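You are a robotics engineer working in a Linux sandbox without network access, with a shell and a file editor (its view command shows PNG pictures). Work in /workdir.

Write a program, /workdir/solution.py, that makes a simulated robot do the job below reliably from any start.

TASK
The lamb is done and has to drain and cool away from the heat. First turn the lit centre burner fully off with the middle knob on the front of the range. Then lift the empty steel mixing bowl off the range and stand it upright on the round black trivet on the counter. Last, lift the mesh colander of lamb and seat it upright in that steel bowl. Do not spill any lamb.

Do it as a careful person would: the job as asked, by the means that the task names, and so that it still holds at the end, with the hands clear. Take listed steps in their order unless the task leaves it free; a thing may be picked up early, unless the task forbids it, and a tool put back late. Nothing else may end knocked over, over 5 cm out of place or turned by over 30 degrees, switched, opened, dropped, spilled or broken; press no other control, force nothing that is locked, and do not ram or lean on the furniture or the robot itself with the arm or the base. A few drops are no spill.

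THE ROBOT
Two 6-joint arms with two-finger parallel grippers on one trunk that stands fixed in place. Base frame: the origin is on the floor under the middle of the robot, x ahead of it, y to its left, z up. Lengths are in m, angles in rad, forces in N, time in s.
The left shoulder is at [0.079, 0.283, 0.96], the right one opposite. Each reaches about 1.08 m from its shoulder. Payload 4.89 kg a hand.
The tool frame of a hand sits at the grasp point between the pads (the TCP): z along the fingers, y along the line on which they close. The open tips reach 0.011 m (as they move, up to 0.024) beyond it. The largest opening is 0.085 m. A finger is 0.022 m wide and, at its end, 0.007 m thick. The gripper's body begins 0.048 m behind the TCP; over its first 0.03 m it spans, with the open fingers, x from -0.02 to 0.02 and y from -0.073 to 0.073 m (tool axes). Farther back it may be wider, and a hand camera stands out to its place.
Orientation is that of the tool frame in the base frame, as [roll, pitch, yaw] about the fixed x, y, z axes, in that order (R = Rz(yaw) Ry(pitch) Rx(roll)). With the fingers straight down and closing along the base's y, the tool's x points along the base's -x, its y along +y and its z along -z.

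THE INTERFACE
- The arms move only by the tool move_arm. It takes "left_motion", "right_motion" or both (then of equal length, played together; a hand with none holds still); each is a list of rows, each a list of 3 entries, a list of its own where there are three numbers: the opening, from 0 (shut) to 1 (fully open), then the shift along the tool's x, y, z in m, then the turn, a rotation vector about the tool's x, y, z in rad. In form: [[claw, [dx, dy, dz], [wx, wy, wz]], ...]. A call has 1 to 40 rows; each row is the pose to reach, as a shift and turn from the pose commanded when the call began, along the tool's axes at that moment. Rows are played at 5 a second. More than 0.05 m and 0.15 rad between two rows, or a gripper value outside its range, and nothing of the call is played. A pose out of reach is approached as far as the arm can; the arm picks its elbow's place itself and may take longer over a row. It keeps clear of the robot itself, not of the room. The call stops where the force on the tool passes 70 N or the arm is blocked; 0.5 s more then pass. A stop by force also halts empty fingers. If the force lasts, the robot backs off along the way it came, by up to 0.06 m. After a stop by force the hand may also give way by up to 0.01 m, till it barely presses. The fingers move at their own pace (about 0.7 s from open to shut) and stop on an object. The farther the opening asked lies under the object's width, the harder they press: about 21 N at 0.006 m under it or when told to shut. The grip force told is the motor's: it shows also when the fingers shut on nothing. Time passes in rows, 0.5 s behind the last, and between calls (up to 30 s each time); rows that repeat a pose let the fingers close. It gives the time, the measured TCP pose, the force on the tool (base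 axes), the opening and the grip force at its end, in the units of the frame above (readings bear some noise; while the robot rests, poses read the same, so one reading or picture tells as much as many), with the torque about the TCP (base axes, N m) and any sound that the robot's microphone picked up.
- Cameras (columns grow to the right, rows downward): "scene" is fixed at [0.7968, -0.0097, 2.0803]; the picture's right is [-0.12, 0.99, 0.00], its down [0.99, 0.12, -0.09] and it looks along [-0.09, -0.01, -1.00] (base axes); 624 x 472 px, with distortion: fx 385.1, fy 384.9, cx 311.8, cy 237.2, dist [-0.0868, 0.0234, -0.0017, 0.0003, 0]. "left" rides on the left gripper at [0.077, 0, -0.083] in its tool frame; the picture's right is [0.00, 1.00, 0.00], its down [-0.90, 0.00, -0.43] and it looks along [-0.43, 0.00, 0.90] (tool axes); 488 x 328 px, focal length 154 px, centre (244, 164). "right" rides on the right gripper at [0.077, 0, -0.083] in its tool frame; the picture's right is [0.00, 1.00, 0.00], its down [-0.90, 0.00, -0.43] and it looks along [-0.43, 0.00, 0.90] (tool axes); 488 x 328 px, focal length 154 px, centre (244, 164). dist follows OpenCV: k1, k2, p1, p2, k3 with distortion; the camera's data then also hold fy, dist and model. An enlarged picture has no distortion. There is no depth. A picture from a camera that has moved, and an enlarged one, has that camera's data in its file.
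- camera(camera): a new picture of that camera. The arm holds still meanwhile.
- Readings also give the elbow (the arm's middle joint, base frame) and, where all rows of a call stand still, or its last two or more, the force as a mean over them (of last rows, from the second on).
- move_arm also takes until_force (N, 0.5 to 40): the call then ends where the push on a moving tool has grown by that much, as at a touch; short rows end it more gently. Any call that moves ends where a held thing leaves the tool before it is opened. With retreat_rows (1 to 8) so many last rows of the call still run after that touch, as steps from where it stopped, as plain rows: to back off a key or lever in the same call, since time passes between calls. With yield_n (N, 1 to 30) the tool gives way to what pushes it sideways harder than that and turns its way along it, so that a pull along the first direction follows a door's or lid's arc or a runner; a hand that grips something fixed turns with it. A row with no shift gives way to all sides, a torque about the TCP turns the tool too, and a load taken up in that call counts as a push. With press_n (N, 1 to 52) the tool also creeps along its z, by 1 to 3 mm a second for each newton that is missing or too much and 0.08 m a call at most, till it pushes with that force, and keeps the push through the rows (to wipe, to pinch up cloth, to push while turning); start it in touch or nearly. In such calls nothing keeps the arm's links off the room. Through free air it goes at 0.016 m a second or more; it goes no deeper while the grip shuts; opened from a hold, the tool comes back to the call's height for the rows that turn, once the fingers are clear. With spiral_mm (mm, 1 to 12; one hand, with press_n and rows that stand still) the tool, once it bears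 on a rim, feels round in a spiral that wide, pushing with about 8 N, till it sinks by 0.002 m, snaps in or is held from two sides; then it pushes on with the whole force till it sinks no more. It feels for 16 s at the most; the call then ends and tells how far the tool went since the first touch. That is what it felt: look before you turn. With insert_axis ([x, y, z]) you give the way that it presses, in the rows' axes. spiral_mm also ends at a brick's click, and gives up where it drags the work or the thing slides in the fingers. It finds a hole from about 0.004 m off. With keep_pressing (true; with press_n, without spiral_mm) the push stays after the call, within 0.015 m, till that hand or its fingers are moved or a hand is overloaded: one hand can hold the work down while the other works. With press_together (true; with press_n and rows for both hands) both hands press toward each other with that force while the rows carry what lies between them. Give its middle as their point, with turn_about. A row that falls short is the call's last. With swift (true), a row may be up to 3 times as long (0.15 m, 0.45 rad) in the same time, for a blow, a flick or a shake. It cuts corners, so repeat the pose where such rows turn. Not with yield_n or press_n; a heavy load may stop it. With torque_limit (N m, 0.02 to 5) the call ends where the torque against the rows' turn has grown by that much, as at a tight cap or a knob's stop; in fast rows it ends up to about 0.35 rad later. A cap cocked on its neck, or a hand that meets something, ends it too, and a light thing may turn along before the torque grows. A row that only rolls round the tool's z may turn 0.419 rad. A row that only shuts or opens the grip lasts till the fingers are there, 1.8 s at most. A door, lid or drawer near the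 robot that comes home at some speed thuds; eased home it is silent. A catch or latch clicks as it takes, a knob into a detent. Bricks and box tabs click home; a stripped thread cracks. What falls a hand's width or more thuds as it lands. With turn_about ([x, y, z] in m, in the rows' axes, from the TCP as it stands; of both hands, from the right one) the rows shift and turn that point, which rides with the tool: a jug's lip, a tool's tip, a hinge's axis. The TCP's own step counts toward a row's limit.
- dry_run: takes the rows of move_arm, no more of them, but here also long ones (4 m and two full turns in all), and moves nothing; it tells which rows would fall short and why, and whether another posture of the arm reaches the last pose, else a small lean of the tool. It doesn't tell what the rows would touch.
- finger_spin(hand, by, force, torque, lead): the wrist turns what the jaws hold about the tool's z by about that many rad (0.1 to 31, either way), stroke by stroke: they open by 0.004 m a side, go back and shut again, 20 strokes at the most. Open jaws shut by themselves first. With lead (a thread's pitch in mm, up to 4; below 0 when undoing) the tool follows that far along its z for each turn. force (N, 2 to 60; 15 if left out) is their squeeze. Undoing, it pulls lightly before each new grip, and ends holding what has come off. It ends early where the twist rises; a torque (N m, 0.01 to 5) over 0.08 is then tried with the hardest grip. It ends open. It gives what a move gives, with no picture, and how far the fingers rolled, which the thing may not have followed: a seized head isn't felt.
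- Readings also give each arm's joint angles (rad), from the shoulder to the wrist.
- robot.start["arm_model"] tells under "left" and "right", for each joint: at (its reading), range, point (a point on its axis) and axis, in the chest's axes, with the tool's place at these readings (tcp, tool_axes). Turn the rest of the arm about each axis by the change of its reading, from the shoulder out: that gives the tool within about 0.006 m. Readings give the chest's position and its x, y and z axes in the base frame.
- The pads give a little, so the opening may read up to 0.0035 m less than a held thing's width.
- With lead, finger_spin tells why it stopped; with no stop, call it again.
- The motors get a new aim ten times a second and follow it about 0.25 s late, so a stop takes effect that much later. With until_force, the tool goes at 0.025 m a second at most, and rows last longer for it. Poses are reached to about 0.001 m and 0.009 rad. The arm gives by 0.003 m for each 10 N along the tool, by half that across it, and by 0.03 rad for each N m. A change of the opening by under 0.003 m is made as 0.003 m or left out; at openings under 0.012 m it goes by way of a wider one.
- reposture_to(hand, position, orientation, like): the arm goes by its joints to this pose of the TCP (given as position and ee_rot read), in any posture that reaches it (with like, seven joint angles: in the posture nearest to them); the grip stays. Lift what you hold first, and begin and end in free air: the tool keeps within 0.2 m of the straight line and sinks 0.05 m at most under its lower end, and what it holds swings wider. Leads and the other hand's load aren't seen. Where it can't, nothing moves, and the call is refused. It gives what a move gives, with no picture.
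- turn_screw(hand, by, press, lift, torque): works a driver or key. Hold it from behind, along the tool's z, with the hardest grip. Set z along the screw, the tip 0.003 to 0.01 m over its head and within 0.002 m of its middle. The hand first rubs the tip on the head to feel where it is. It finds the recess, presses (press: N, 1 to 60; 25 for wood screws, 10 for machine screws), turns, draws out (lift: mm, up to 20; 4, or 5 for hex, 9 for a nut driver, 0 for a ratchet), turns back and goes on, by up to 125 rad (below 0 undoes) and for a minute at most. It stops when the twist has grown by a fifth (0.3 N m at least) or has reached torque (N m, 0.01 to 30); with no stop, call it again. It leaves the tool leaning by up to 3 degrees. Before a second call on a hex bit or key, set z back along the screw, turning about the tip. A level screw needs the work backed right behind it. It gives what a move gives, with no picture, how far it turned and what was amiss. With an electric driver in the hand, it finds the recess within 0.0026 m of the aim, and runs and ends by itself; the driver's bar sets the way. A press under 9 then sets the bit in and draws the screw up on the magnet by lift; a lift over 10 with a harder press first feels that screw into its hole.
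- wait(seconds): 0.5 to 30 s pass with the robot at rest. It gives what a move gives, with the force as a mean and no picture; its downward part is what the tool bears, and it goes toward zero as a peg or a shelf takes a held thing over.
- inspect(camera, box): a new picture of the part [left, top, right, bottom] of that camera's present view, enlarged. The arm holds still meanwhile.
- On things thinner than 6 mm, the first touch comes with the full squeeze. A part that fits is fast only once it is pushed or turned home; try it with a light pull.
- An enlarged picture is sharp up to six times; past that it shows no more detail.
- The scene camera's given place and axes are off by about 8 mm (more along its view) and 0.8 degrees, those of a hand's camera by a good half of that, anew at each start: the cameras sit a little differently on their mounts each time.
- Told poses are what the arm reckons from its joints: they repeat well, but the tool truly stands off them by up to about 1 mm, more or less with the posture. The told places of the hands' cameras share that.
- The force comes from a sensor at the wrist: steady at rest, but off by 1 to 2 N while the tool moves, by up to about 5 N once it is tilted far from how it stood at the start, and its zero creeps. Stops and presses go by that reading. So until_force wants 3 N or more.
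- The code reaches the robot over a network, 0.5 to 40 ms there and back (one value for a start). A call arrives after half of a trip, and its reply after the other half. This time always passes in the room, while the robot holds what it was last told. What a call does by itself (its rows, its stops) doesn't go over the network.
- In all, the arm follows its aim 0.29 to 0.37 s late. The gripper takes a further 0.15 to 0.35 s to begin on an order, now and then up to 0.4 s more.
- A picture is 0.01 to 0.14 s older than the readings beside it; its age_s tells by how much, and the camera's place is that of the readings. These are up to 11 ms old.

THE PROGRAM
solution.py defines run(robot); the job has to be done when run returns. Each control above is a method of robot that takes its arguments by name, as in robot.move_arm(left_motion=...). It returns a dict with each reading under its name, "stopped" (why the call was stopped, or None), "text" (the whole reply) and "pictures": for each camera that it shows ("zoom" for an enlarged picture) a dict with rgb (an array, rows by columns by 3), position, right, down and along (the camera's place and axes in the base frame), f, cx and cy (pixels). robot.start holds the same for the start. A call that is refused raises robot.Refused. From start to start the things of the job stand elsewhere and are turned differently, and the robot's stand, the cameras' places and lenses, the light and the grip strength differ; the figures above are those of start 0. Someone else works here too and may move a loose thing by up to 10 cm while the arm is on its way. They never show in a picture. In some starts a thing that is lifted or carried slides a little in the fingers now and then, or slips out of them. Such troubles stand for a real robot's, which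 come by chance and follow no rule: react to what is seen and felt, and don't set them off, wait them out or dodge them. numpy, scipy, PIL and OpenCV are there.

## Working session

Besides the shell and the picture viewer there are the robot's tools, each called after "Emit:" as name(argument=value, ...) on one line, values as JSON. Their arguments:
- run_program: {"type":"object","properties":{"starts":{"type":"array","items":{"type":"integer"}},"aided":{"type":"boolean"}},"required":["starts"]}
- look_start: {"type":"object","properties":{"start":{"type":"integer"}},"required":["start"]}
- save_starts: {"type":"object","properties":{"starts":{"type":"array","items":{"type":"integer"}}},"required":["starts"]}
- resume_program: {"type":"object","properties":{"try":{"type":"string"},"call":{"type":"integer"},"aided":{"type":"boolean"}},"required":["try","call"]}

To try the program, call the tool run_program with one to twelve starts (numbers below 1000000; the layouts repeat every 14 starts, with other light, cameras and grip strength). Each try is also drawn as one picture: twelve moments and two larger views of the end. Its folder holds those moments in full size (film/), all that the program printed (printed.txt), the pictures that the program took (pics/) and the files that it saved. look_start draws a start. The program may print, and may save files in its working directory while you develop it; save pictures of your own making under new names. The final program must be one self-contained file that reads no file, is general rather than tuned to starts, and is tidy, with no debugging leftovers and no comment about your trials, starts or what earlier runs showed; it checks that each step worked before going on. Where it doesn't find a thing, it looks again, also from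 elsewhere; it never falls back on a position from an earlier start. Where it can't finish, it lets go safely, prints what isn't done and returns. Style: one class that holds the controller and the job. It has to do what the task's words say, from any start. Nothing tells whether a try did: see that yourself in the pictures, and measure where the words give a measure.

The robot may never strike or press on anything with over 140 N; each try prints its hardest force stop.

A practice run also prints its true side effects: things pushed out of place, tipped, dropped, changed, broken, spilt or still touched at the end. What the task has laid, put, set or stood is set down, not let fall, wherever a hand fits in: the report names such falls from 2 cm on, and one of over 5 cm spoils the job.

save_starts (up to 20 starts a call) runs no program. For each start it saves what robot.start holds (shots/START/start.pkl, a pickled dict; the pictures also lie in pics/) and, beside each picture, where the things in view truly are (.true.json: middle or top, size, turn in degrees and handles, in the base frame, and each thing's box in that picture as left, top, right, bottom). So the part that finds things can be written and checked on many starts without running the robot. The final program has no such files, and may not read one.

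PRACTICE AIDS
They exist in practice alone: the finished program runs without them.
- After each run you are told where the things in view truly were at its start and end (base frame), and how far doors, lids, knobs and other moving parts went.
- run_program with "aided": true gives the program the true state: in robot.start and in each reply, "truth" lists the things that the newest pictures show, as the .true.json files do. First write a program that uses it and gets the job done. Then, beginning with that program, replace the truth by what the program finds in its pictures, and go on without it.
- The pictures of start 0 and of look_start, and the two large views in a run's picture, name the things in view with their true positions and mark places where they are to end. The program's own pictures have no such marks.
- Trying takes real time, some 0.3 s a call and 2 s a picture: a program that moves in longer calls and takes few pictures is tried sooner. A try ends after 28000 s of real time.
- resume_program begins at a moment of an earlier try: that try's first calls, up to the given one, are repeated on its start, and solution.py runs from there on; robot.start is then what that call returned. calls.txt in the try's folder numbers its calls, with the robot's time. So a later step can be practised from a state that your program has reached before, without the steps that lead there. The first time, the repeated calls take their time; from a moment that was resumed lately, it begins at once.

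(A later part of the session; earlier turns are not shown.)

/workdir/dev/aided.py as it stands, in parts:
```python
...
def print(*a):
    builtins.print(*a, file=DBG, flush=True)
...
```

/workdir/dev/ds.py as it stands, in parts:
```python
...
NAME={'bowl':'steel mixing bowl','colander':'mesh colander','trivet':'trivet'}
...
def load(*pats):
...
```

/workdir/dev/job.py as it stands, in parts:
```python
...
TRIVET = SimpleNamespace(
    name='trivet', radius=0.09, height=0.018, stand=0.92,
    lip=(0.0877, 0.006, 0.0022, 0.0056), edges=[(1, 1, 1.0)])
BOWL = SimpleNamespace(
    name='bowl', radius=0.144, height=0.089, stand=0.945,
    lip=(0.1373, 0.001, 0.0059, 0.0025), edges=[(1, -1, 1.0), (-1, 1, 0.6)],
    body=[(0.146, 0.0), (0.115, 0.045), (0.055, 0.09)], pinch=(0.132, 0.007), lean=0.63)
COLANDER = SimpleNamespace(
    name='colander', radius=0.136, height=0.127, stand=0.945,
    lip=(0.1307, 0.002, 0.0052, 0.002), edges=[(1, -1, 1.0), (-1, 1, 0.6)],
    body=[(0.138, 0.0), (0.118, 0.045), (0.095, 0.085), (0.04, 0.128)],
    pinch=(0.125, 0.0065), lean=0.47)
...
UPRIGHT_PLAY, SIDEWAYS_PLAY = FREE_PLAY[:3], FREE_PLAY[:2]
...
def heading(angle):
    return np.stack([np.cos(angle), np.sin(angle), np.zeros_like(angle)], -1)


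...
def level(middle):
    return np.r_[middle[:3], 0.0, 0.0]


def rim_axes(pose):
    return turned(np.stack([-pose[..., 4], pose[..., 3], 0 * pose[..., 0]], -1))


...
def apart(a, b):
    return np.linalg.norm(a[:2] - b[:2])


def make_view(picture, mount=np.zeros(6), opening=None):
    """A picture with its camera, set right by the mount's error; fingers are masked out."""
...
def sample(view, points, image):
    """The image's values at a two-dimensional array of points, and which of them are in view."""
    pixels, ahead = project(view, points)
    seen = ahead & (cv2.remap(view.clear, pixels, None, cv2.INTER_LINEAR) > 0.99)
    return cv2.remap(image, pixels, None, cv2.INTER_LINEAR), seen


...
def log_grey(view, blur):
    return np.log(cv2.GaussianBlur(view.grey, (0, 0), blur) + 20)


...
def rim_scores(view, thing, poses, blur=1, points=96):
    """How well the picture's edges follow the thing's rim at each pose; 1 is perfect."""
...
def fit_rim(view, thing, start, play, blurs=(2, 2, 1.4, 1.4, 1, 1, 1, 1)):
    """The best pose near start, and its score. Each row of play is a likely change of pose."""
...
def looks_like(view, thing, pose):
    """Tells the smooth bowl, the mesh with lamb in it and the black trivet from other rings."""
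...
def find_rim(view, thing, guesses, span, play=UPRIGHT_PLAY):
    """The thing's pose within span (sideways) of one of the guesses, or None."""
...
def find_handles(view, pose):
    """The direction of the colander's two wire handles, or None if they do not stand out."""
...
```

```bash
cd /workdir && grep -v "^#.*pic.*calibrate" runs/023_start443/dbg.txt | sed -n 1,70p | cut -c1-200; for s in 671 899; do echo; grep -E "twist|bar_angle|STOP|flame|knob_row" runs/023_start$s/dbg.txt | cut -c1-160; done
```

```text
#1 t=0.0 pic 0 scene 
     find_rim bowl n=1 [0.8849 0.0297 1.0244] lean 0.0 score 0.93
     find_rim colander n=1 [0.8797 0.4757 1.0702] lean 0.0 score 0.50
     find_handles None
     find_rim trivet n=1 [ 0.7589 -0.4566  0.9277] lean 0.0 score 0.91
     find_mount [ -1.5   2.    2.2 -13.6  -0.4  -3.3]
#29 t=47.5 pic 8 left turn_burner_off>find_knobs
#30 t=47.5 pic 9 left turn_burner_off>find_knobs>zoom
#31 t=47.5 pic 10 left turn_burner_off>find_knobs>zoom
#32 t=47.5 pic 11 left turn_burner_off>find_knobs>zoom
     fit_knob_row [0.7318 0.2505 0.8315 0.001 ] None
#35 t=50.5 pic 12 left turn_burner_off>face_knob
#36 t=50.5 pic 13 left turn_burner_off>face_knob>zoom
     fit_knob_row [0.7317 0.2505 0.8317 0.001 ] None
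     bar_angle 93
     twist 0.039 F [0.6, 1.8, -0.1] w 0.0145 knob None
     twist 0.029 F [-0.9, -1.0, 3.6] w 0.0145 knob None
     twist 0.047 F [0.1, -1.0, 3.3] w 0.0145 knob None
     twist 0.030 F [-0.4, -0.3, 3.7] w 0.0145 knob None
     twist -0.171 F [-0.3, 0.0, 4.2] w 0.0145 knob None
     twist -0.222 F [-0.4, -0.5, 3.6] w 0.0145 knob None
#56 t=76.6 pic 14 left turn_burner_off>face_knob
#57 t=76.6 pic 15 left turn_burner_off>face_knob>zoom
     bar_angle 0
     flame_area 0.0
     find_mount [-0.9  0.2 -0.8 -7.7 -6.3 -6.4]
#86 t=120.7 pic 23 right stand_bowl>sight
     find_rim trivet n=1 [ 0.7697 -0.4534  0.9344] lean 0.0 score 0.85
     find_near trivet [ 0.7697 -0.4534  0.9344] lean 0.0 score 0.85
#89 t=126.2 pic 24 right stand_bowl>pick>sight
     find_rim bowl n=1 None
     find_rim bowl n=52 None
     find_near bowl None
#92 t=132.8 pic 25 scene stand_bowl>pick>sight>survey><genexpr>>overviews
     find_rim bowl n=1 [0.8847 0.0297 1.0247] lean 0.0 score 0.93
#95 t=139.8 pic 26 right stand_bowl>sight
     find_rim trivet n=1 [ 0.7688 -0.453   0.9346] lean 0.0 score 0.85
     find_near trivet [ 0.7688 -0.453   0.9346] lean 0.0 score 0.85
#98 t=145.3 pic 27 right stand_bowl>pick>sight
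     find_rim bowl n=1 None
     find_rim bowl n=52 None
     find_near bowl None
#101 t=151.5 pic 28 scene stand_bowl>pick>sight>survey><genexpr>>overviews
     find_rim bowl n=1 [0.8849 0.0298 1.0243] lean 0.0 score 0.93
#104 t=158.6 pic 29 right stand_bowl>sight
     find_rim trivet n=1 [ 0.7691 -0.4529  0.9342] lean 0.0 score 0.85
     find_near trivet [ 0.7691 -0.4529  0.9342] lean 0.0 score 0.85
#107 t=164.1 pic 30 right stand_bowl>pick>sight
     find_rim bowl n=1 None
     find_rim bowl n=52 None
     find_near bowl None
#110 t=170.5 pic 31 scene stand_bowl>pick>sight>survey><genexpr>>overviews
     find_rim bowl n=1 [0.8849 0.0298 1.0241] lean 0.0 score 0.93
#113 t=177.4 pic 32 right stand_bowl>sight
     find_rim trivet n=1 [ 0.7693 -0.4537  0.9341] lean 0.0 score 0.86
     find_near trivet [ 0.7693 -0.4537  0.9341] lean 0.0 score 0.86
#116 t=183.1 pic 33 right stand_bowl>pick>sight
     find_rim bowl n=1 None
     find_rim bowl n=52 None
     find_near bowl None
#119 t=189.6 pic 34 scene stand_bowl>pick>sight>survey><genexpr>>overviews
     find_rim bowl n=1 [0.8848 0.0297 1.0244] lean 0.0 score 0.93
#122 t=196.6 pic 35 right stand_bowl>sight
     find_rim trivet n=1 [ 0.7692 -0.4538  0.9352] lean 0.0 score 0.86
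     find_near trivet [ 0.7692 -0.4538  0.9352] lean 0.0 score 0.86
#125 t=202.0 pic 36 right stand_bowl>pick>sight
     find_rim bowl n=1 None
     find_rim bowl n=52 None
     find_near bowl None
#128 t=208.4 pic 37 scene stand_bowl>pick>sight>survey><genexpr>>overviews

     fit_knob_row [ 0.731   0.2509  0.8335 -0.0059] None
     fit_knob_row [ 0.7307  0.2512  0.8339 -0.0069] None
     bar_angle 92
     twist -0.054 F [-5.8, 5.1, -0.8] w 0.0145 knob None
     twist -0.073 F [-5.0, 1.3, -0.8] w 0.0145 knob None
     twist -0.066 F [-5.2, 1.9, -0.2] w 0.0145 knob None
     twist -0.063 F [-5.0, 2.5, -0.1] w 0.0145 knob None
     twist -0.068 F [-6.4, 3.0, -0.4] w 0.0145 knob None
     twist -0.044 F [-6.8, 2.6, -0.1] w 0.0145 knob None
     twist -0.297 F [-5.8, 1.9, -0.1] w 0.0145 knob None
#54 t=71.5 STOP turn_burner_off>turn_to_stop>move left stopped in row 1 (left hand): the torque grew by the amount asked; the commanded pose is now the measured
     twist -0.165 F [-5.3, 6.3, -0.1] w 0.0145 knob None
#56 t=73.5 STOP turn_burner_off>turn_to_stop>move left stopped in row 1 (left hand): the torque grew by the amount asked; the commanded pose is now the measured
     twist -0.196 F [-6.3, 6.3, -0.2] w 0.0145 knob None
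#58 t=75.5 STOP turn_burner_off>turn_to_stop>move left stopped in row 1 (left hand): the torque grew by the amount asked; the commanded pose is now the measured
     twist -0.135 F [-5.7, 6.8, -0.3] w 0.0145 knob None
#60 t=77.5 STOP turn_burner_off>turn_to_stop>move left stopped in row 1 (left hand): the torque grew by the amount asked; the commanded pose is now the measured
     twist -0.185 F [-6.0, 6.8, 0.2] w 0.0145 knob None
#62 t=79.6 STOP turn_burner_off>turn_to_stop>move left stopped in row 1 (left hand): the torque grew by the amount asked; the commanded pose is now the measured
     twist -0.187 F [-6.6, 6.6, 0.1] w 0.0145 knob None
#64 t=81.5 STOP turn_burner_off>turn_to_stop>move left stopped in row 1 (left hand): the torque grew by the amount asked; the commanded pose is now the measured
     twist -0.187 F [-5.5, 6.0, -0.3] w 0.0145 knob None
#66 t=83.5 STOP turn_burner_off>turn_to_stop>move left stopped in row 1 (left hand): the torque grew by the amount asked; the commanded pose is now the measured
     twist -0.157 F [-6.3, 6.6, 0.1] w 0.0145 knob None
#68 t=85.6 STOP turn_burner_off>turn_to_stop>move left stopped in row 1 (left hand): the torque grew by the amount asked; the commanded pose is now the measured
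     twist -0.176 F [-5.2, 6.5, -0.1] w 0.0145 knob None
#70 t=87.5 STOP turn_burner_off>turn_to_stop>move left stopped in row 1 (left hand): the torque grew by the amount asked; the commanded pose is now the measured
     twist -0.158 F [-6.7, 7.1, 0.5] w 0.0145 knob None
#72 t=89.6 STOP turn_burner_off>turn_to_stop>move left stopped in row 1 (left hand): the torque grew by the amount asked; the commanded pose is now the measured
     twist -0.199 F [-6.4, 6.6, -0.1] w 0.0145 knob None
#74 t=91.6 STOP turn_burner_off>turn_to_stop>move left stopped in row 1 (left hand): the torque grew by the amount asked; the commanded pose is now the measured
     twist -0.198 F [-6.0, 7.2, 0.1] w 0.0145 knob None
#76 t=93.5 STOP turn_burner_off>turn_to_stop>move left stopped in row 1 (left hand): the torque grew by the amount asked; the commanded pose is now the measured
     twist -0.148 F [-4.8, 6.3, 0.0] w 0.0145 knob None
#78 t=95.6 STOP turn_burner_off>turn_to_stop>move left stopped in row 1 (left hand): the torque grew by the amount asked; the commanded pose is now the measured
     twist -0.129 F [-5.9, 7.0, 0.3] w 0.0145 knob None
#80 t=97.6 STOP turn_burner_off>turn_to_stop>move left stopped in row 1 (left hand): the torque grew by the amount asked; the commanded pose is now the measured
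     twist -0.209 F [-5.5, 6.9, 0.0] w 0.0145 knob None
#82 t=99.7 STOP turn_burner_off>turn_to_stop>move left stopped in row 1 (left hand): the torque grew by the amount asked; the commanded pose is now the measured
     twist -0.199 F [-5.4, 6.8, -0.2] w 0.0145 knob None
     fit_knob_row [ 0.731   0.251   0.8334 -0.0055] None
     fit_knob_row [ 0.7307  0.2512  0.834  -0.0063] None
     bar_angle -1
     twist -0.433 F [-4.2, 0.8, -0.1] w 0.0145 knob None
#110 t=133.1 STOP turn_burner_off>turn_to_stop>move left stopped in row 1 (left hand): the torque grew by the amount asked; the commanded pose is now the measur
     twist -0.261 F [-5.8, 6.6, 0.2] w 0.0145 knob None
#112 t=135.2 STOP turn_burner_off>turn_to_stop>move left stopped in row 1 (left hand): the torque grew by the amount asked; the commanded pose is now the measur
     twist -0.150 F [-6.1, 6.7, -0.1] w 0.0145 knob None
#114 t=137.2 STOP turn_burner_off>turn_to_stop>move left stopped in row 1 (left hand): the torque grew by the amount asked; the commanded pose is now the measur
     twist -0.181 F [-5.7, 6.5, -0.2] w 0.0145 knob None
#116 t=139.2 STOP turn_burner_off>turn_to_stop>move left stopped in row 1 (left hand): the torque grew by the amount asked; the commanded pose is now the measur
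     twist -0.131 F [-6.4, 7.0, 0.3] w 0.0145 knob None
#118 t=141.2 STOP turn_burner_off>turn_to_stop>move left stopped in row 1 (left hand): the torque grew by the amount asked; the commanded pose is now the measur
     twist -0.212 F [-6.6, 7.1, 0.4] w 0.0145 knob None
#120 t=143.2 STOP turn_burner_off>turn_to_stop>move left stopped in row 1 (left hand): the torque grew by the amount asked; the commanded pose is now the measur
     twist -0.152 F [-6.6, 7.5, 0.0] w 0.0145 knob None
#122 t=145.2 STOP turn_burner_off>turn_to_stop>move left stopped in row 1 (left hand): the torque grew by the amount asked; the commanded pose is now the measur
     twist -0.162 F [-5.9, 5.9, -0.1] w 0.0145 knob None
#124 t=147.2 STOP turn_burner_off>turn_to_stop>move left stopped in row 1 (left hand): the torque grew by the amount asked; the commanded pose is now the measur
     twist -0.162 F [-7.0, 7.2, 0.2] w 0.0145 knob None
#126 t=149.3 STOP turn_burner_off>turn_to_stop>move left stopped in row 1 (left hand): the torque grew by the amount asked; the commanded pose is now the measur
     twist -0.163 F [-5.6, 6.4, -0.1] w 0.0145 knob None
#128 t=151.2 STOP turn_burner_off>turn_to_stop>move left stopped in row 1 (left hand): the torque grew by the amount asked; the commanded pose is now the measur
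     twist -0.164 F [-7.1, 7.3, 0.4] w 0.0145 knob None
#130 t=153.3 STOP turn_burner_off>turn_to_stop>move left stopped in row 1 (left hand): the torque grew by the amount asked; the commanded pose is now the measur
     twist -0.153 F [-5.6, 6.2, 0.1] w 0.0145 knob None
#132 t=155.2 STOP turn_burner_off>turn_to_stop>move left stopped in row 1 (left hand): the torque grew by the amount asked; the commanded pose is now the measur
     twist -0.193 F [-6.6, 6.7, 0.2] w 0.0145 knob None
#134 t=157.3 STOP turn_burner_off>turn_to_stop>move left stopped in row 1 (left hand): the torque grew by the amount asked; the commanded pose is now the measur
     twist -0.164 F [-6.5, 6.8, 0.0] w 0.0145 knob None
#136 t=159.2 STOP turn_burner_off>turn_to_stop>move left stopped in row 1 (left hand): the torque grew by the amount asked; the commanded pose is now the measur
     twist -0.166 F [-6.1, 7.4, 0.1] w 0.0145 knob None
#138 t=161.2 STOP turn_burner_off>turn_to_stop>move left stopped in row 1 (left hand): the torque grew by the amount asked; the commanded pose is now the measur
     twist -0.096 F [-6.6, 7.6, 0.5] w 0.0145 knob None
#140 t=163.3 STOP turn_burner_off>turn_to_stop>move left stopped in row 1 (left hand): the torque grew by the amount asked; the commanded pose is now the measur
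     twist -0.177 F [-6.5, 6.9, 0.9] w 0.0145 knob None
#142 t=165.3 STOP turn_burner_off>turn_to_stop>move left stopped in row 1 (left hand): the torque grew by the amount asked; the commanded pose is now the measur
     twist -0.146 F [-6.6, 7.0, 0.7] w 0.0145 knob None
#144 t=167.4 STOP turn_burner_off>turn_to_stop>move left stopped in row 1 (left hand): the torque grew by the amount asked; the commanded pose is now the measur
     twist -0.175 F [-5.9, 6.7, -0.2] w 0.0145 knob None
#146 t=169.4 STOP turn_burner_off>turn_to_stop>move left stopped in row 1 (left hand): the torque grew by the amount asked; the commanded pose is now the measur
     twist -0.177 F [-5.9, 7.1, 0.3] w 0.0145 knob None
#148 t=171.5 STOP turn_burner_off>turn_to_stop>move left stopped in row 1 (left hand): the torque grew by the amount asked; the commanded pose is now the measur
     twist -0.217 F [-6.2, 7.2, -0.3] w 0.0145 knob None
#150 t=173.6 STOP turn_burner_off>turn_to_stop>move left stopped in row 1 (left hand): the torque grew by the amount asked; the commanded pose is now the measur
     twist -0.185 F [-5.9, 6.8, -0.1] w 0.0145 knob None
     fit_knob_row [ 0.7306  0.251   0.8335 -0.0068] None
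     fit_knob_row [ 0.7304  0.251   0.8339 -0.0069] None
     bar_angle -2
     twist -0.788 F [-4.7, 0.4, -0.6] w 0.0149 knob None
     twist -0.843 F [-3.9, -0.2, -0.2] w 0.0152 knob None
     twist -0.871 F [-3.4, -0.4, -0.5] w 0.0155 knob None
     twist -0.835 F [-5.2, 0.5, 2.8] w 0.0158 knob None
     twist -0.907 F [-5.0, 0.0, 1.9] w 0.0165 knob None
     twist -0.952 F [-4.1, -0.1, 1.4] w 0.0168 knob None
     twist -0.995 F [-5.5, 0.4, 1.7] w 0.0172 knob None
     twist -1.008 F [-4.6, -0.5, 0.9] w 0.0175 knob None
     twist -1.013 F [-4.8, 0.3, 1.1] w 0.0185 knob None
     twist -1.035 F [-5.2, 0.0, 1.6] w 0.0188 knob None
     twist -1.063 F [-5.1, -0.2, 1.0] w 0.0191 knob None
     bar_angle -1
     flame_area 0.0
#265 t=312.5 STOP stand_bowl>deliver>lower>move right stopped in row 8 (right hand): the force on the tool changed by as much as was asked; the commanded pose n
#346 t=426.4 STOP seat_colander>deliver>lower>move right stopped in row 9 (right hand): the force on the tool changed by as much as was asked; the commanded pos

     fit_knob_row [0.7821 0.2001 0.8323 0.0011] None
     fit_knob_row [0.7821 0.2    0.8324 0.0014] None
     bar_angle 93
     twist 0.059 F [-0.3, 0.4, 4.9] w 0.0148 knob None
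     twist 0.083 F [-0.5, 0.4, 1.3] w 0.0148 knob None
     twist 0.063 F [-0.8, 0.4, 0.2] w 0.0148 knob None
     twist 0.073 F [0.8, -0.6, -0.7] w 0.0148 knob None
     twist 0.102 F [-0.6, -0.2, 0.3] w 0.0148 knob None
     twist -0.029 F [0.3, -1.7, -0.3] w 0.0148 knob None
     twist -0.040 F [0.1, -1.2, 3.8] w 0.0148 knob None
#54 t=74.5 STOP turn_burner_off>turn_to_stop>move left stopped in row 1 (left hand): the torque grew by the amount asked; the commanded pose is now the measured
     twist -0.040 F [0.5, 0.2, 3.4] w 0.0148 knob None
#56 t=76.5 STOP turn_burner_off>turn_to_stop>move left stopped in row 1 (left hand): the torque grew by the amount asked; the commanded pose is now the measured
     twist 0.020 F [-0.5, 0.0, 4.7] w 0.0148 knob None
#58 t=78.7 STOP turn_burner_off>turn_to_stop>move left stopped in row 1 (left hand): the torque grew by the amount asked; the commanded pose is now the measured
     twist -0.050 F [0.1, 0.2, 3.9] w 0.0148 knob None
#60 t=80.8 STOP turn_burner_off>turn_to_stop>move left stopped in row 1 (left hand): the torque grew by the amount asked; the commanded pose is now the measured
     twist -0.060 F [-0.1, 0.7, 4.3] w 0.0148 knob None
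#62 t=82.9 STOP turn_burner_off>turn_to_stop>move left stopped in row 1 (left hand): the torque grew by the amount asked; the commanded pose is now the measured
     twist -0.040 F [1.3, -0.2, 3.7] w 0.0148 knob None
#64 t=85.0 STOP turn_burner_off>turn_to_stop>move left stopped in row 1 (left hand): the torque grew by the amount asked; the commanded pose is now the measured
     twist -0.030 F [0.6, 0.0, 3.7] w 0.0148 knob None
#66 t=87.0 STOP turn_burner_off>turn_to_stop>move left stopped in row 1 (left hand): the torque grew by the amount asked; the commanded pose is now the measured
     twist -0.030 F [1.0, -0.3, 3.7] w 0.0148 knob None
#68 t=89.1 STOP turn_burner_off>turn_to_stop>move left stopped in row 1 (left hand): the torque grew by the amount asked; the commanded pose is now the measured
     twist -0.040 F [0.7, -0.4, 3.7] w 0.0148 knob None
#70 t=91.2 STOP turn_burner_off>turn_to_stop>move left stopped in row 1 (left hand): the torque grew by the amount asked; the commanded pose is now the measured
     twist -0.021 F [0.2, 0.1, 3.6] w 0.0148 knob None
#72 t=93.3 STOP turn_burner_off>turn_to_stop>move left stopped in row 1 (left hand): the torque grew by the amount asked; the commanded pose is now the measured
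     twist -0.040 F [0.4, 0.1, 3.9] w 0.0148 knob None
#74 t=95.5 STOP turn_burner_off>turn_to_stop>move left stopped in row 1 (left hand): the torque grew by the amount asked; the commanded pose is now the measured
     twist 0.010 F [-0.2, 0.4, 4.4] w 0.0148 knob None
#76 t=97.6 STOP turn_burner_off>turn_to_stop>move left stopped in row 1 (left hand): the torque grew by the amount asked; the commanded pose is now the measured
     twist -0.010 F [-0.3, 0.1, 4.4] w 0.0148 knob None
#78 t=99.7 STOP turn_burner_off>turn_to_stop>move left stopped in row 1 (left hand): the torque grew by the amount asked; the commanded pose is now the measured
     twist -0.070 F [-0.9, 0.7, 4.3] w 0.0148 knob None
#80 t=101.8 STOP turn_burner_off>turn_to_stop>move left stopped in row 1 (left hand): the torque grew by the amount asked; the commanded pose is now the measure
     twist -0.021 F [-0.1, 0.0, 4.1] w 0.0148 knob None
#82 t=103.9 STOP turn_burner_off>turn_to_stop>move left stopped in row 1 (left hand): the torque grew by the amount asked; the commanded pose is now the measure
     twist -0.032 F [0.6, 0.0, 3.9] w 0.0148 knob None
     fit_knob_row [0.7821 0.1999 0.8322 0.0013] None
     fit_knob_row [0.782  0.1999 0.8325 0.0014] None
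     bar_angle 1
     twist 0.051 F [0.8, -0.2, 3.9] w 0.0148 knob None
     twist -0.120 F [0.2, -0.9, 3.9] w 0.0148 knob None
     twist -0.501 F [0.1, 0.3, 4.9] w 0.0148 knob None
     bar_angle -1
     flame_area 0.0
#178 t=230.3 STOP stand_bowl>deliver>lower>move right stopped in row 7 (right hand): the force on the tool changed by as much as was asked; the commanded pose n
#256 t=346.8 STOP seat_colander>deliver>lower>move right stopped in row 9 (right hand): the force on the tool changed by as much as was asked; the commanded pos
```

```bash
cd /workdir && cat dev/sh2.py dev/ds.py dev/sm.py
```

```text
import pickle,sys,numpy as np,cv2
from PIL import Image
L=pickle.load(open(sys.argv[1]+'/log.pkl','rb'))['log']; nc=int(sys.argv[3]) if len(sys.argv)>3 else 4
ims=[]
for k in map(int,sys.argv[2].split(',')):
    e=L[k]; im=cv2.resize(e['pic']['rgb'],(488,328)).copy(); cv2.putText(im,'%d %s'%(k,e['tag'][-45:]),(3,12),0,0.45,(255,255,0)); ims.append(im)
while len(ims)%nc: ims.append(np.zeros_like(ims[0]))
Image.fromarray(np.vstack([np.hstack(ims[i:i+nc]) for i in range(0,len(ims),nc)])).save('dev/v.png')
import pickle,glob,time,sys
exec(open('/workdir/dev/job.py').read())
np.set_printoptions(precision=1,suppress=True,linewidth=190)
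NAME={'bowl':'steel mixing bowl','colander':'mesh colander','trivet':'trivet'}
def true_pose(th,e):
    t=e['truth'][NAME[th.name]]; c=np.array(t['centre'])
    if th is COLANDER and t['tilt']>0:
        H=np.array(t['handles']); a=unit(H[0]-H[1]); u=H.mean(0)-c; u=unit(u-a*(u@a)); return np.r_[c+u*0.0635,u[:2]]
    return level(c+UP*th.height/2)
def load(*pats):
    for f in sorted(sum([glob.glob('/workdir/runs/%s*/log.pkl'%p) for p in pats],[])):
        D=pickle.load(open(f,'rb'))
        for k,e in enumerate(D['log']):
            h=e['cam']; e['run']=f.split('/')[-2]; e['k']=k
            if h!='scene':
                e['tool']=np.array(e['state'][h+'_position']),Rotation.from_euler('xyz',e['state'][h+'_ee_rot']).as_matrix()
                e['view']=lambda e=e,h=h,D=D: make_view(e['pic'],D['mount'].get(h,np.zeros(6)),None if e['zoom'] else e['state'][h+'_grip_width'])
            yield e
import sys,glob,re,numpy as np
for d in sorted(sum([glob.glob('runs/%s*'%a) for a in sys.argv[1:]],[])):
    T=open(d+'/dbg.txt').read().split('\n'); out=[]; tag=''
    E={}
    for l in T:
        if l.startswith('#'): tag=l.split()[-1]
        m=re.search(r'ERR \[([^\]]*)\] \(tilt (\d+)\)',l)
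        if m and ('find_near' in l or 'watch' in l):
            e=np.array(m.group(1).split(),float); k=('sight' if 'find_near' in l else 'held')
            E.setdefault(k,[]).append(np.r_[np.hypot(*e[:2]),e[2],int(m.group(2))])
        m=re.search(r'fit_held.* score ([\d.-]+);',l)
        if m: E.setdefault('sc',[]).append(float(m.group(1)))
        if 'lower miss' in l: out.append('miss%.0f'%(1000*float(l.split()[2])))
        if ' pick ' in l and not l.startswith('#'): w=l.split(); out.append('%s-%s b%s w%.1f'%(w[1][0],w[2][:3],w[6],1000*float(w[12])))
        if 'None' in l and 'find_rim' in l: out.append('NONE(%s %s)'%(l.split()[1],tag[-20:]))
        if l.startswith('END'): out.append(l)
    s=d[5:]
    for k in ('sight','held'):
        if k in E: e=np.array(E[k]); s+=' %s xy%.0f z%.0f..%.0f t%d'%(k,e[:,0].max(),e[:,1].min(),e[:,1].max(),e[:,2].max())
    print(s,'minsc %.2f'%min(E.get('sc',[9])),' '.join(out))
```

```bash
cd /workdir && python dev/sh2.py runs/023_start443 0,23,24,25 2 && cat > dev/t.py <<'EOF'
exec(open('dev/ds.py').read())
np.set_printoptions(precision=4)
for e in load('023_start443'):
    if e['k']==24:
        v=e['view'](); p=level([0.891,0.029,0.99+0.0445])
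        pose,sc=fit_rim(v,BOWL,p,UPRIGHT_PLAY); print(pose,sc,looks_like(v,BOWL,pose))
        ring = heading(np.linspace(0, 2 * np.pi, 60)) @ rim_axes(pose).T * BOWL.radius
        disc = pose[:3] + np.sqrt(np.linspace(0.01, 0.64, 14))[:, None, None] * ring
        colour, seen = sample(v, disc, cv2.GaussianBlur(v.rgb, (0, 0), 1)); colour=colour[seen]
        print(np.median(sample(v, disc, abs(log_grey(v, 0.8) - log_grey(v, 2)))[0][seen]), np.mean(colour[:, 0] > 1.25 * colour[:, 1] + 5), np.median(colour), np.median(colour,0), np.median(v.rgb))
EOF
python dev/t.py
```

```text
[0.8874 0.0307 1.0321 0.     0.    ] 0.85544825 False
0.0166125 0.09492847854356307 94.631065 [111.7187  88.5659  77.7661] 66.0
```

View /workdir/dev/v.png

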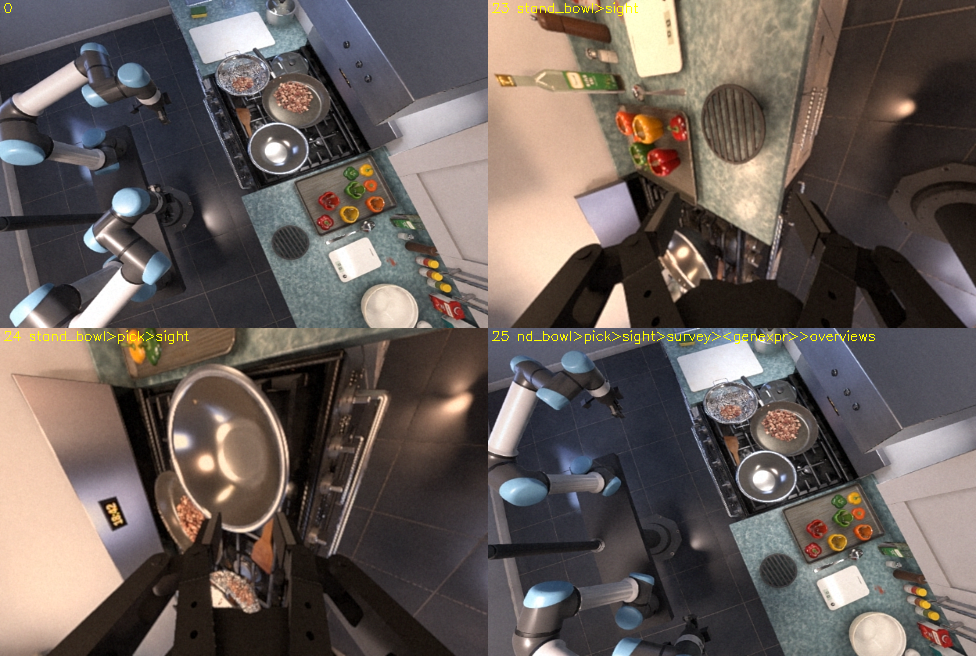

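```bash
cd /workdir && ls shots | tr '\n' ' '; ls shots/$(ls shots | head -1) shots/$(ls shots | head -1)/pics; cat dev/scenes.py | head -30
```

```text
0 1 10 11 12 13 2 3 4 5 6 7 8 9 shots/0:
pics
start.pkl

shots/0/pics:
000_left.json
000_left.png
000_left.true.json
000_right.json
000_right.png
000_right.true.json
000_scene.json
000_scene.png
000_scene.true.json
import pickle,glob,json
out=[]
for k in range(14):
    s=pickle.load(open('shots/%d/start.pkl'%k,'rb')); T={t['name']:t for t in json.load(open(glob.glob('shots/%d/pics/*scene.true.json'%k)[0]))['things']}
    out.append(dict(name='s%d'%k,pic=s['pictures']['scene'],truth=T))
for f in sorted(glob.glob('runs/0[01]*/log.pkl')):
    L=pickle.load(open(f,'rb'))
    if not isinstance(L,list): continue
    for e in L:
        if e['tag']=='scene1' and 'trivet' in e['truth']: out.append(dict(name=f[5:-8],pic=e['pic'],truth=e['truth']))
pickle.dump(out,open('dev/scenes.pkl','wb')); print(len(out))
```

Emit:
save_starts(starts=[20009,20023,20037,20051,20065,20079,20093,20107,20121,20135,20149,20163,20177,20191,20205,20219,20233,20247,20261,20275])

```text
shots/20009: start.pkl, pics/000_scene.true.json, pics/000_right.true.json, pics/000_left.true.json
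shots/20023: start.pkl, pics/000_scene.true.json, pics/000_right.true.json, pics/000_left.true.json
shots/20037: start.pkl, pics/000_scene.true.json, pics/000_right.true.json, pics/000_left.true.json
shots/20051: start.pkl, pics/000_scene.true.json, pics/000_right.true.json, pics/000_left.true.json
shots/20065: start.pkl, pics/000_scene.true.json, pics/000_right.true.json, pics/000_left.true.json
shots/20079: start.pkl, pics/000_scene.true.json, pics/000_right.true.json, pics/000_left.true.json
shots/20093: start.pkl, pics/000_scene.true.json, pics/000_right.true.json, pics/000_left.true.json
shots/20107: start.pkl, pics/000_scene.true.json, pics/000_right.true.json, pics/000_left.true.json
shots/20121: start.pkl, pics/000_scene.true.json, pics/000_right.true.json, pics/000_left.true.json
shots/20135: start.pkl, pics/000_scene.true.json, pics/000_right.true.json, pics/000_left.true.json
shots/20149: start.pkl, pics/000_scene.true.json, pics/000_right.true.json, pics/000_left.true.json
shots/20163: start.pkl, pics/000_scene.true.json, pics/000_right.true.json, pics/000_left.true.json
shots/20177: start.pkl, pics/000_scene.true.json, pics/000_right.true.json, pics/000_left.true.json
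shots/20191: start.pkl, pics/000_scene.true.json, pics/000_right.true.json, pics/000_left.true.json
shots/20205: start.pkl, pics/000_scene.true.json, pics/000_right.true.json, pics/000_left.true.json
shots/20219: start.pkl, pics/000_scene.true.json, pics/000_right.true.json, pics/000_left.true.json
shots/20233: start.pkl, pics/000_scene.true.json, pics/000_right.true.json, pics/000_left.true.json
shots/20247: start.pkl, pics/000_scene.true.json, pics/000_right.true.json, pics/000_left.true.json
shots/20261: start.pkl, pics/000_scene.true.json, pics/000_right.true.json, pics/000_left.true.json
shots/20275: start.pkl, pics/000_scene.true.json, pics/000_right.true.json, pics/000_left.true.json
```

```bash
cd /workdir && cat > dev/t.py <<'EOF'
import pickle,glob,numpy as np,cv2
from PIL import Image
ims=[]
for f in sorted(glob.glob('shots/2????/start.pkl')):
    s=pickle.load(open(f,'rb')); row=[]
    for c in ('scene','left','right'):
        rgb=s['pictures'][c]['rgb']; m=rgb.reshape(-1,3).mean(0)
        row.append('%s r/g %.2f b/g %.2f g %3.0f'%(c,m[0]/m[1],m[2]/m[1],m[1]))
    print(f.split('/')[1],' | '.join(row))
    ims.append(np.hstack([cv2.resize(s['pictures'][c]['rgb'],(160,120),interpolation=cv2.INTER_AREA) for c in ('scene','left','right')]))
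ims.append(ims[0]*0)
Image.fromarray(np.vstack([np.hstack(ims[i:i+3]) for i in range(0,21,3)])).save('dev/v.png')
EOF
python dev/t.py
```

```text
20009 scene r/g 1.00 b/g 1.01 g  91 | left r/g 1.01 b/g 1.10 g  69 | right r/g 1.01 b/g 1.02 g  66
20023 scene r/g 1.03 b/g 1.02 g  85 | left r/g 1.06 b/g 1.04 g  64 | right r/g 1.06 b/g 1.04 g  57
20037 scene r/g 1.03 b/g 1.00 g  94 | left r/g 0.98 b/g 1.09 g  70 | right r/g 0.99 b/g 1.06 g  78
20051 scene r/g 0.99 b/g 1.07 g  82 | left r/g 1.01 b/g 1.08 g  68 | right r/g 1.01 b/g 1.07 g  63
20065 scene r/g 1.04 b/g 1.06 g  75 | left r/g 1.04 b/g 1.03 g  69 | right r/g 1.02 b/g 1.06 g  63
20079 scene r/g 1.00 b/g 1.07 g  85 | left r/g 0.95 b/g 1.10 g  69 | right r/g 1.06 b/g 1.04 g  61
20093 scene r/g 1.01 b/g 1.02 g  87 | left r/g 0.99 b/g 1.09 g  73 | right r/g 0.99 b/g 1.06 g  63
20107 scene r/g 1.05 b/g 1.00 g  90 | left r/g 0.98 b/g 1.09 g  65 | right r/g 1.02 b/g 1.05 g  63
20121 scene r/g 0.98 b/g 1.03 g  95 | left r/g 1.01 b/g 1.06 g  63 | right r/g 0.99 b/g 1.07 g  69
20135 scene r/g 1.03 b/g 1.01 g  79 | left r/g 1.04 b/g 1.05 g  68 | right r/g 1.03 b/g 1.05 g  62
20149 scene r/g 1.03 b/g 1.02 g  91 | left r/g 0.99 b/g 1.09 g  74 | right r/g 1.00 b/g 1.06 g  61
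20163 scene r/g 1.01 b/g 1.03 g  87 | left r/g 1.02 b/g 1.06 g  78 | right r/g 1.03 b/g 1.05 g  69
20177 scene r/g 1.02 b/g 1.01 g  96 | left r/g 1.01 b/g 1.08 g  65 | right r/g 1.02 b/g 1.05 g  61
20191 scene r/g 1.04 b/g 1.06 g  73 | left r/g 1.03 b/g 1.05 g  64 | right r/g 1.03 b/g 1.07 g  51
20205 scene r/g 1.05 b/g 1.02 g  84 | left r/g 1.00 b/g 1.06 g  72 | right r/g 1.00 b/g 1.05 g  71
20219 scene r/g 1.01 b/g 1.06 g  93 | left r/g 0.99 b/g 1.11 g  62 | right r/g 1.01 b/g 1.06 g  76
20233 scene r/g 1.05 b/g 1.00 g  91 | left r/g 1.02 b/g 1.09 g  68 | right r/g 1.03 b/g 1.07 g  61
20247 scene r/g 1.02 b/g 1.03 g  97 | left r/g 1.04 b/g 1.05 g  70 | right r/g 1.00 b/g 1.09 g  57
20261 scene r/g 1.08 b/g 0.99 g  70 | left r/g 0.99 b/g 1.06 g  75 | right r/g 0.97 b/g 1.08 g  81
20275 scene r/g 1.02 b/g 0.99 g 100 | left r/g 0.99 b/g 1.08 g  64 | right r/g 0.99 b/g 1.06 g  68
```

View /workdir/dev/v.png

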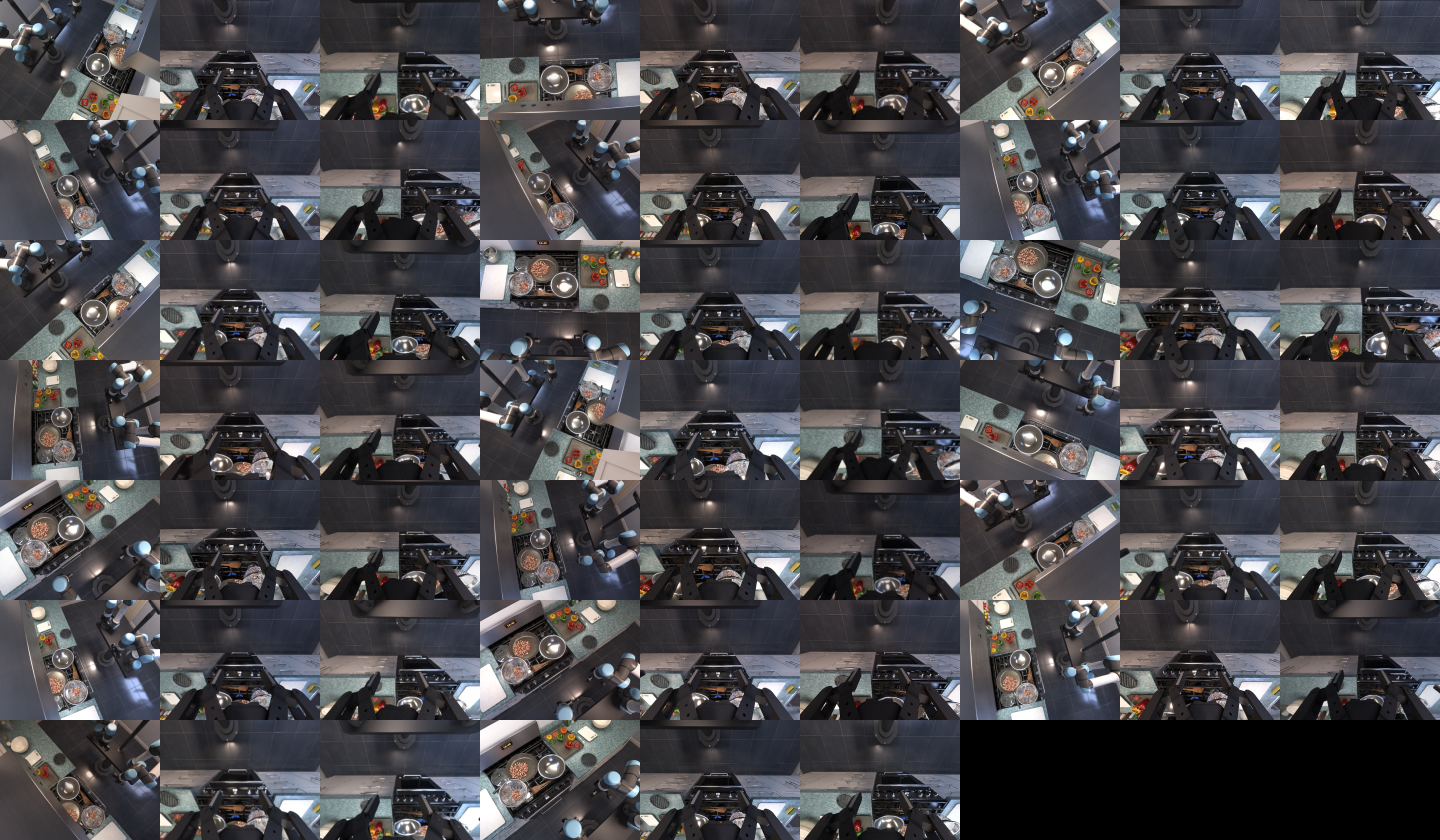

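Emit:
save_starts(starts=[30000,30001,30002,30003,30004,30005,30006,30007,30008,30009,30010,30011,30012,30013,30014,30015,30016,30017,30018,30019])

```text
shots/30000: start.pkl, pics/000_scene.true.json, pics/000_right.true.json, pics/000_left.true.json
shots/30001: start.pkl, pics/000_scene.true.json, pics/000_right.true.json, pics/000_left.true.json
shots/30002: start.pkl, pics/000_scene.true.json, pics/000_right.true.json, pics/000_left.true.json
shots/30003: start.pkl, pics/000_scene.true.json, pics/000_right.true.json, pics/000_left.true.json
shots/30004: start.pkl, pics/000_scene.true.json, pics/000_right.true.json, pics/000_left.true.json
shots/30005: start.pkl, pics/000_scene.true.json, pics/000_right.true.json, pics/000_left.true.json
shots/30006: start.pkl, pics/000_scene.true.json, pics/000_right.true.json, pics/000_left.true.json
shots/30007: start.pkl, pics/000_scene.true.json, pics/000_right.true.json, pics/000_left.true.json
shots/30008: start.pkl, pics/000_scene.true.json, pics/000_right.true.json, pics/000_left.true.json
shots/30009: start.pkl, pics/000_scene.true.json, pics/000_right.true.json, pics/000_left.true.json
shots/30010: start.pkl, pics/000_scene.true.json, pics/000_right.true.json, pics/000_left.true.json
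shots/30011: start.pkl, pics/000_scene.true.json, pics/000_right.true.json, pics/000_left.true.json
shots/30012: start.pkl, pics/000_scene.true.json, pics/000_right.true.json, pics/000_left.true.json
shots/30013: start.pkl, pics/000_scene.true.json, pics/000_right.true.json, pics/000_left.true.json
shots/30014: start.pkl, pics/000_scene.true.json, pics/000_right.true.json, pics/000_left.true.json
shots/30015: start.pkl, pics/000_scene.true.json, pics/000_right.true.json, pics/000_left.true.json
shots/30016: start.pkl, pics/000_scene.true.json, pics/000_right.true.json, pics/000_left.true.json
shots/30017: start.pkl, pics/000_scene.true.json, pics/000_right.true.json, pics/000_left.true.json
shots/30018: start.pkl, pics/000_scene.true.json, pics/000_right.true.json, pics/000_left.true.json
shots/30019: start.pkl, pics/000_scene.true.json, pics/000_right.true.json, pics/000_left.true.json
```

Emit:
save_starts(starts=[30020,30021,30022,30023,30024,30025,30026,30027,30028,30029,30030,30031,30032,30033,30034,30035,30036,30037,30038,30039])

```text
shots/30020: start.pkl, pics/000_scene.true.json, pics/000_right.true.json, pics/000_left.true.json
shots/30021: start.pkl, pics/000_scene.true.json, pics/000_right.true.json, pics/000_left.true.json
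shots/30022: start.pkl, pics/000_scene.true.json, pics/000_right.true.json, pics/000_left.true.json
shots/30023: start.pkl, pics/000_scene.true.json, pics/000_right.true.json, pics/000_left.true.json
shots/30024: start.pkl, pics/000_scene.true.json, pics/000_right.true.json, pics/000_left.true.json
shots/30025: start.pkl, pics/000_scene.true.json, pics/000_right.true.json, pics/000_left.true.json
shots/30026: start.pkl, pics/000_scene.true.json, pics/000_right.true.json, pics/000_left.true.json
shots/30027: start.pkl, pics/000_scene.true.json, pics/000_right.true.json, pics/000_left.true.json
shots/30028: start.pkl, pics/000_scene.true.json, pics/000_right.true.json, pics/000_left.true.json
shots/30029: start.pkl, pics/000_scene.true.json, pics/000_right.true.json, pics/000_left.true.json
shots/30030: start.pkl, pics/000_scene.true.json, pics/000_right.true.json, pics/000_left.true.json
shots/30031: start.pkl, pics/000_scene.true.json, pics/000_right.true.json, pics/000_left.true.json
shots/30032: start.pkl, pics/000_scene.true.json, pics/000_right.true.json, pics/000_left.true.json
shots/30033: start.pkl, pics/000_scene.true.json, pics/000_right.true.json, pics/000_left.true.json
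shots/30034: start.pkl, pics/000_scene.true.json, pics/000_right.true.json, pics/000_left.true.json
shots/30035: start.pkl, pics/000_scene.true.json, pics/000_right.true.json, pics/000_left.true.json
shots/30036: start.pkl, pics/000_scene.true.json, pics/000_right.true.json, pics/000_left.true.json
shots/30037: start.pkl, pics/000_scene.true.json, pics/000_right.true.json, pics/000_left.true.json
shots/30038: start.pkl, pics/000_scene.true.json, pics/000_right.true.json, pics/000_left.true.json
shots/30039: start.pkl, pics/000_scene.true.json, pics/000_right.true.json, pics/000_left.true.json
```

Emit:
save_starts(starts=[30040,30041,30042,30043,30044,30045,30046,30047,30048,30049,30050,30051,30052,30053,30054,30055,30056,30057,30058,30059])

```text
shots/30040: start.pkl, pics/000_scene.true.json, pics/000_right.true.json, pics/000_left.true.json
shots/30041: start.pkl, pics/000_scene.true.json, pics/000_right.true.json, pics/000_left.true.json
shots/30042: start.pkl, pics/000_scene.true.json, pics/000_right.true.json, pics/000_left.true.json
shots/30043: start.pkl, pics/000_scene.true.json, pics/000_right.true.json, pics/000_left.true.json
shots/30044: start.pkl, pics/000_scene.true.json, pics/000_right.true.json, pics/000_left.true.json
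shots/30045: start.pkl, pics/000_scene.true.json, pics/000_right.true.json, pics/000_left.true.json
shots/30046: start.pkl, pics/000_scene.true.json, pics/000_right.true.json, pics/000_left.true.json
shots/30047: start.pkl, pics/000_scene.true.json, pics/000_right.true.json, pics/000_left.true.json
shots/30048: start.pkl, pics/000_scene.true.json, pics/000_right.true.json, pics/000_left.true.json
shots/30049: start.pkl, pics/000_scene.true.json, pics/000_right.true.json, pics/000_left.true.json
shots/30050: start.pkl, pics/000_scene.true.json, pics/000_right.true.json, pics/000_left.true.json
shots/30051: start.pkl, pics/000_scene.true.json, pics/000_right.true.json, pics/000_left.true.json
shots/30052: start.pkl, pics/000_scene.true.json, pics/000_right.true.json, pics/000_left.true.json
shots/30053: start.pkl, pics/000_scene.true.json, pics/000_right.true.json, pics/000_left.true.json
shots/30054: start.pkl, pics/000_scene.true.json, pics/000_right.true.json, pics/000_left.true.json
shots/30055: start.pkl, pics/000_scene.true.json, pics/000_right.true.json, pics/000_left.true.json
shots/30056: start.pkl, pics/000_scene.true.json, pics/000_right.true.json, pics/000_left.true.json
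shots/30057: start.pkl, pics/000_scene.true.json, pics/000_right.true.json, pics/000_left.true.json
shots/30058: start.pkl, pics/000_scene.true.json, pics/000_right.true.json, pics/000_left.true.json
shots/30059: start.pkl, pics/000_scene.true.json, pics/000_right.true.json, pics/000_left.true.json
```

Emit:
save_starts(starts=[30060,30061,30062,30063,30064,30065,30066,30067,30068,30069,30070,30071,30072,30073,30074,30075,30076,30077,30078,30079])

```text
shots/30060: start.pkl, pics/000_scene.true.json, pics/000_right.true.json, pics/000_left.true.json
shots/30061: start.pkl, pics/000_scene.true.json, pics/000_right.true.json, pics/000_left.true.json
shots/30062: start.pkl, pics/000_scene.true.json, pics/000_right.true.json, pics/000_left.true.json
shots/30063: start.pkl, pics/000_scene.true.json, pics/000_right.true.json, pics/000_left.true.json
shots/30064: start.pkl, pics/000_scene.true.json, pics/000_right.true.json, pics/000_left.true.json
shots/30065: start.pkl, pics/000_scene.true.json, pics/000_right.true.json, pics/000_left.true.json
shots/30066: start.pkl, pics/000_scene.true.json, pics/000_right.true.json, pics/000_left.true.json
shots/30067: start.pkl, pics/000_scene.true.json, pics/000_right.true.json, pics/000_left.true.json
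shots/30068: start.pkl, pics/000_scene.true.json, pics/000_right.true.json, pics/000_left.true.json
shots/30069: start.pkl, pics/000_scene.true.json, pics/000_right.true.json, pics/000_left.true.json
shots/30070: start.pkl, pics/000_scene.true.json, pics/000_right.true.json, pics/000_left.true.json
shots/30071: start.pkl, pics/000_scene.true.json, pics/000_right.true.json, pics/000_left.true.json
shots/30072: start.pkl, pics/000_scene.true.json, pics/000_right.true.json, pics/000_left.true.json
shots/30073: start.pkl, pics/000_scene.true.json, pics/000_right.true.json, pics/000_left.true.json
shots/30074: start.pkl, pics/000_scene.true.json, pics/000_right.true.json, pics/000_left.true.json
shots/30075: start.pkl, pics/000_scene.true.json, pics/000_right.true.json, pics/000_left.true.json
shots/30076: start.pkl, pics/000_scene.true.json, pics/000_right.true.json, pics/000_left.true.json
shots/30077: start.pkl, pics/000_scene.true.json, pics/000_right.true.json, pics/000_left.true.json
shots/30078: start.pkl, pics/000_scene.true.json, pics/000_right.true.json, pics/000_left.true.json
shots/30079: start.pkl, pics/000_scene.true.json, pics/000_right.true.json, pics/000_left.true.json
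```

```bash
cd /workdir && nproc && cat > dev/sc.py <<'EOF'
# scene detection over all shots; dumps candidate features
exec(open('/workdir/dev/ds.py').read())
import json,multiprocessing as mp
cv2.setNumThreads(1)
def feats(view,thing,pose):
    ring = heading(np.linspace(0, 2 * np.pi, 60)) @ rim_axes(pose).T * thing.radius
    disc = pose[:3] + np.sqrt(np.linspace(0.01, 0.64, 14))[:, None, None] * ring
    colour, seen = sample(view, disc, cv2.GaussianBlur(view.rgb, (0, 0), 1))
    if seen.sum()<40: return None
    around, s2 = sample(view, pose[:3] + 1.2 * ring[None], view.rgb)
    rim, s3 = sample(view, pose[:3] + 0.96 * ring[None], view.rgb)
    rough = np.median(sample(view, disc, abs(log_grey(view, 0.8) - log_grey(view, 2)))[0][seen])
    return dict(colour=colour[seen],around=around[s2],rim=rim[s3],rough=rough,glob=np.median(view.rgb[..., 1] / (view.rgb[..., 0] + 1)),med=np.median(view.grey))
_ll=looks_like; C=[]
def looks_like(view,thing,pose):
    r=_ll(view,thing,pose); C.append((thing.name,pose,rim_scores(view,thing,pose[None])[0],r,feats(view,thing,pose))); return False
def one(f):
    s=pickle.load(open(f,'rb')); T={}
    for c in ('left','right','scene'): T.update({t['name']:t for t in json.load(open(f.replace('start.pkl','pics/000_%s.true.json'%c)))['things']})
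    v=make_view(s['pictures']['scene']); out=[]
    for th in (BOWL,COLANDER,TRIVET):
        del C[:]
        find_rim(v,th,[level([0.6,0,th.stand+th.height])],1.1,2*UPRIGHT_PLAY)
        tr=T.get(NAME[th.name]); 
        out.append(dict(start=f.split('/')[-2],thing=th.name,true=tr and np.array(tr['centre']),cands=list(C),hand=[find_handles(v,c[1]) for c in C if c[3]][:1] if th is COLANDER else None))
    return out
if __name__=='__main__':
    R=sum(mp.Pool().map(one,sorted(glob.glob('shots/*/start.pkl'))),[])
    pickle.dump(R,open('dev/sc.pkl','wb'))
    E={}
    for r in R:
        ok=[c for c in r['cands'] if c[3]]
        if r['true'] is None: print(r['start'],r['thing'],'no truth',len(ok)); continue
        if not ok: print(r['start'],r['thing'],'NOT FOUND',[(round(float(c[2]),2),round(apart(c[1],r['true']),3)) for c in r['cands']][:4]); continue
        d=apart(ok[0][1],r['true']); E.setdefault(r['thing'],[]).append((d,ok[0][2]))
        if d>0.05: print(r['start'],r['thing'],'WRONG',d,ok[0][2])
    for k,v in E.items(): v=np.array(v); print(k,len(v),'err mm',np.percentile(v[:,0]*1000,[50,90,100]),'score',np.percentile(v[:,1]*100,[0,5,50]))
    print('handles none',sum(1 for r in R if r['hand']==[None]))
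EOF
time python dev/sc.py
```

```text
2
bowl 114 err mm [10.8 21.1 38.8] score [68.4 85.4 92.8]
colander 114 err mm [11.8 20.7 42.8] score [44.6 49.6 66.3]
trivet 114 err mm [12.4 25.5 41.1] score [48.4 77.8 86.8]
handles none 35
real	4m41.388s
user	8m15.013s
sys	0m34.710s
```

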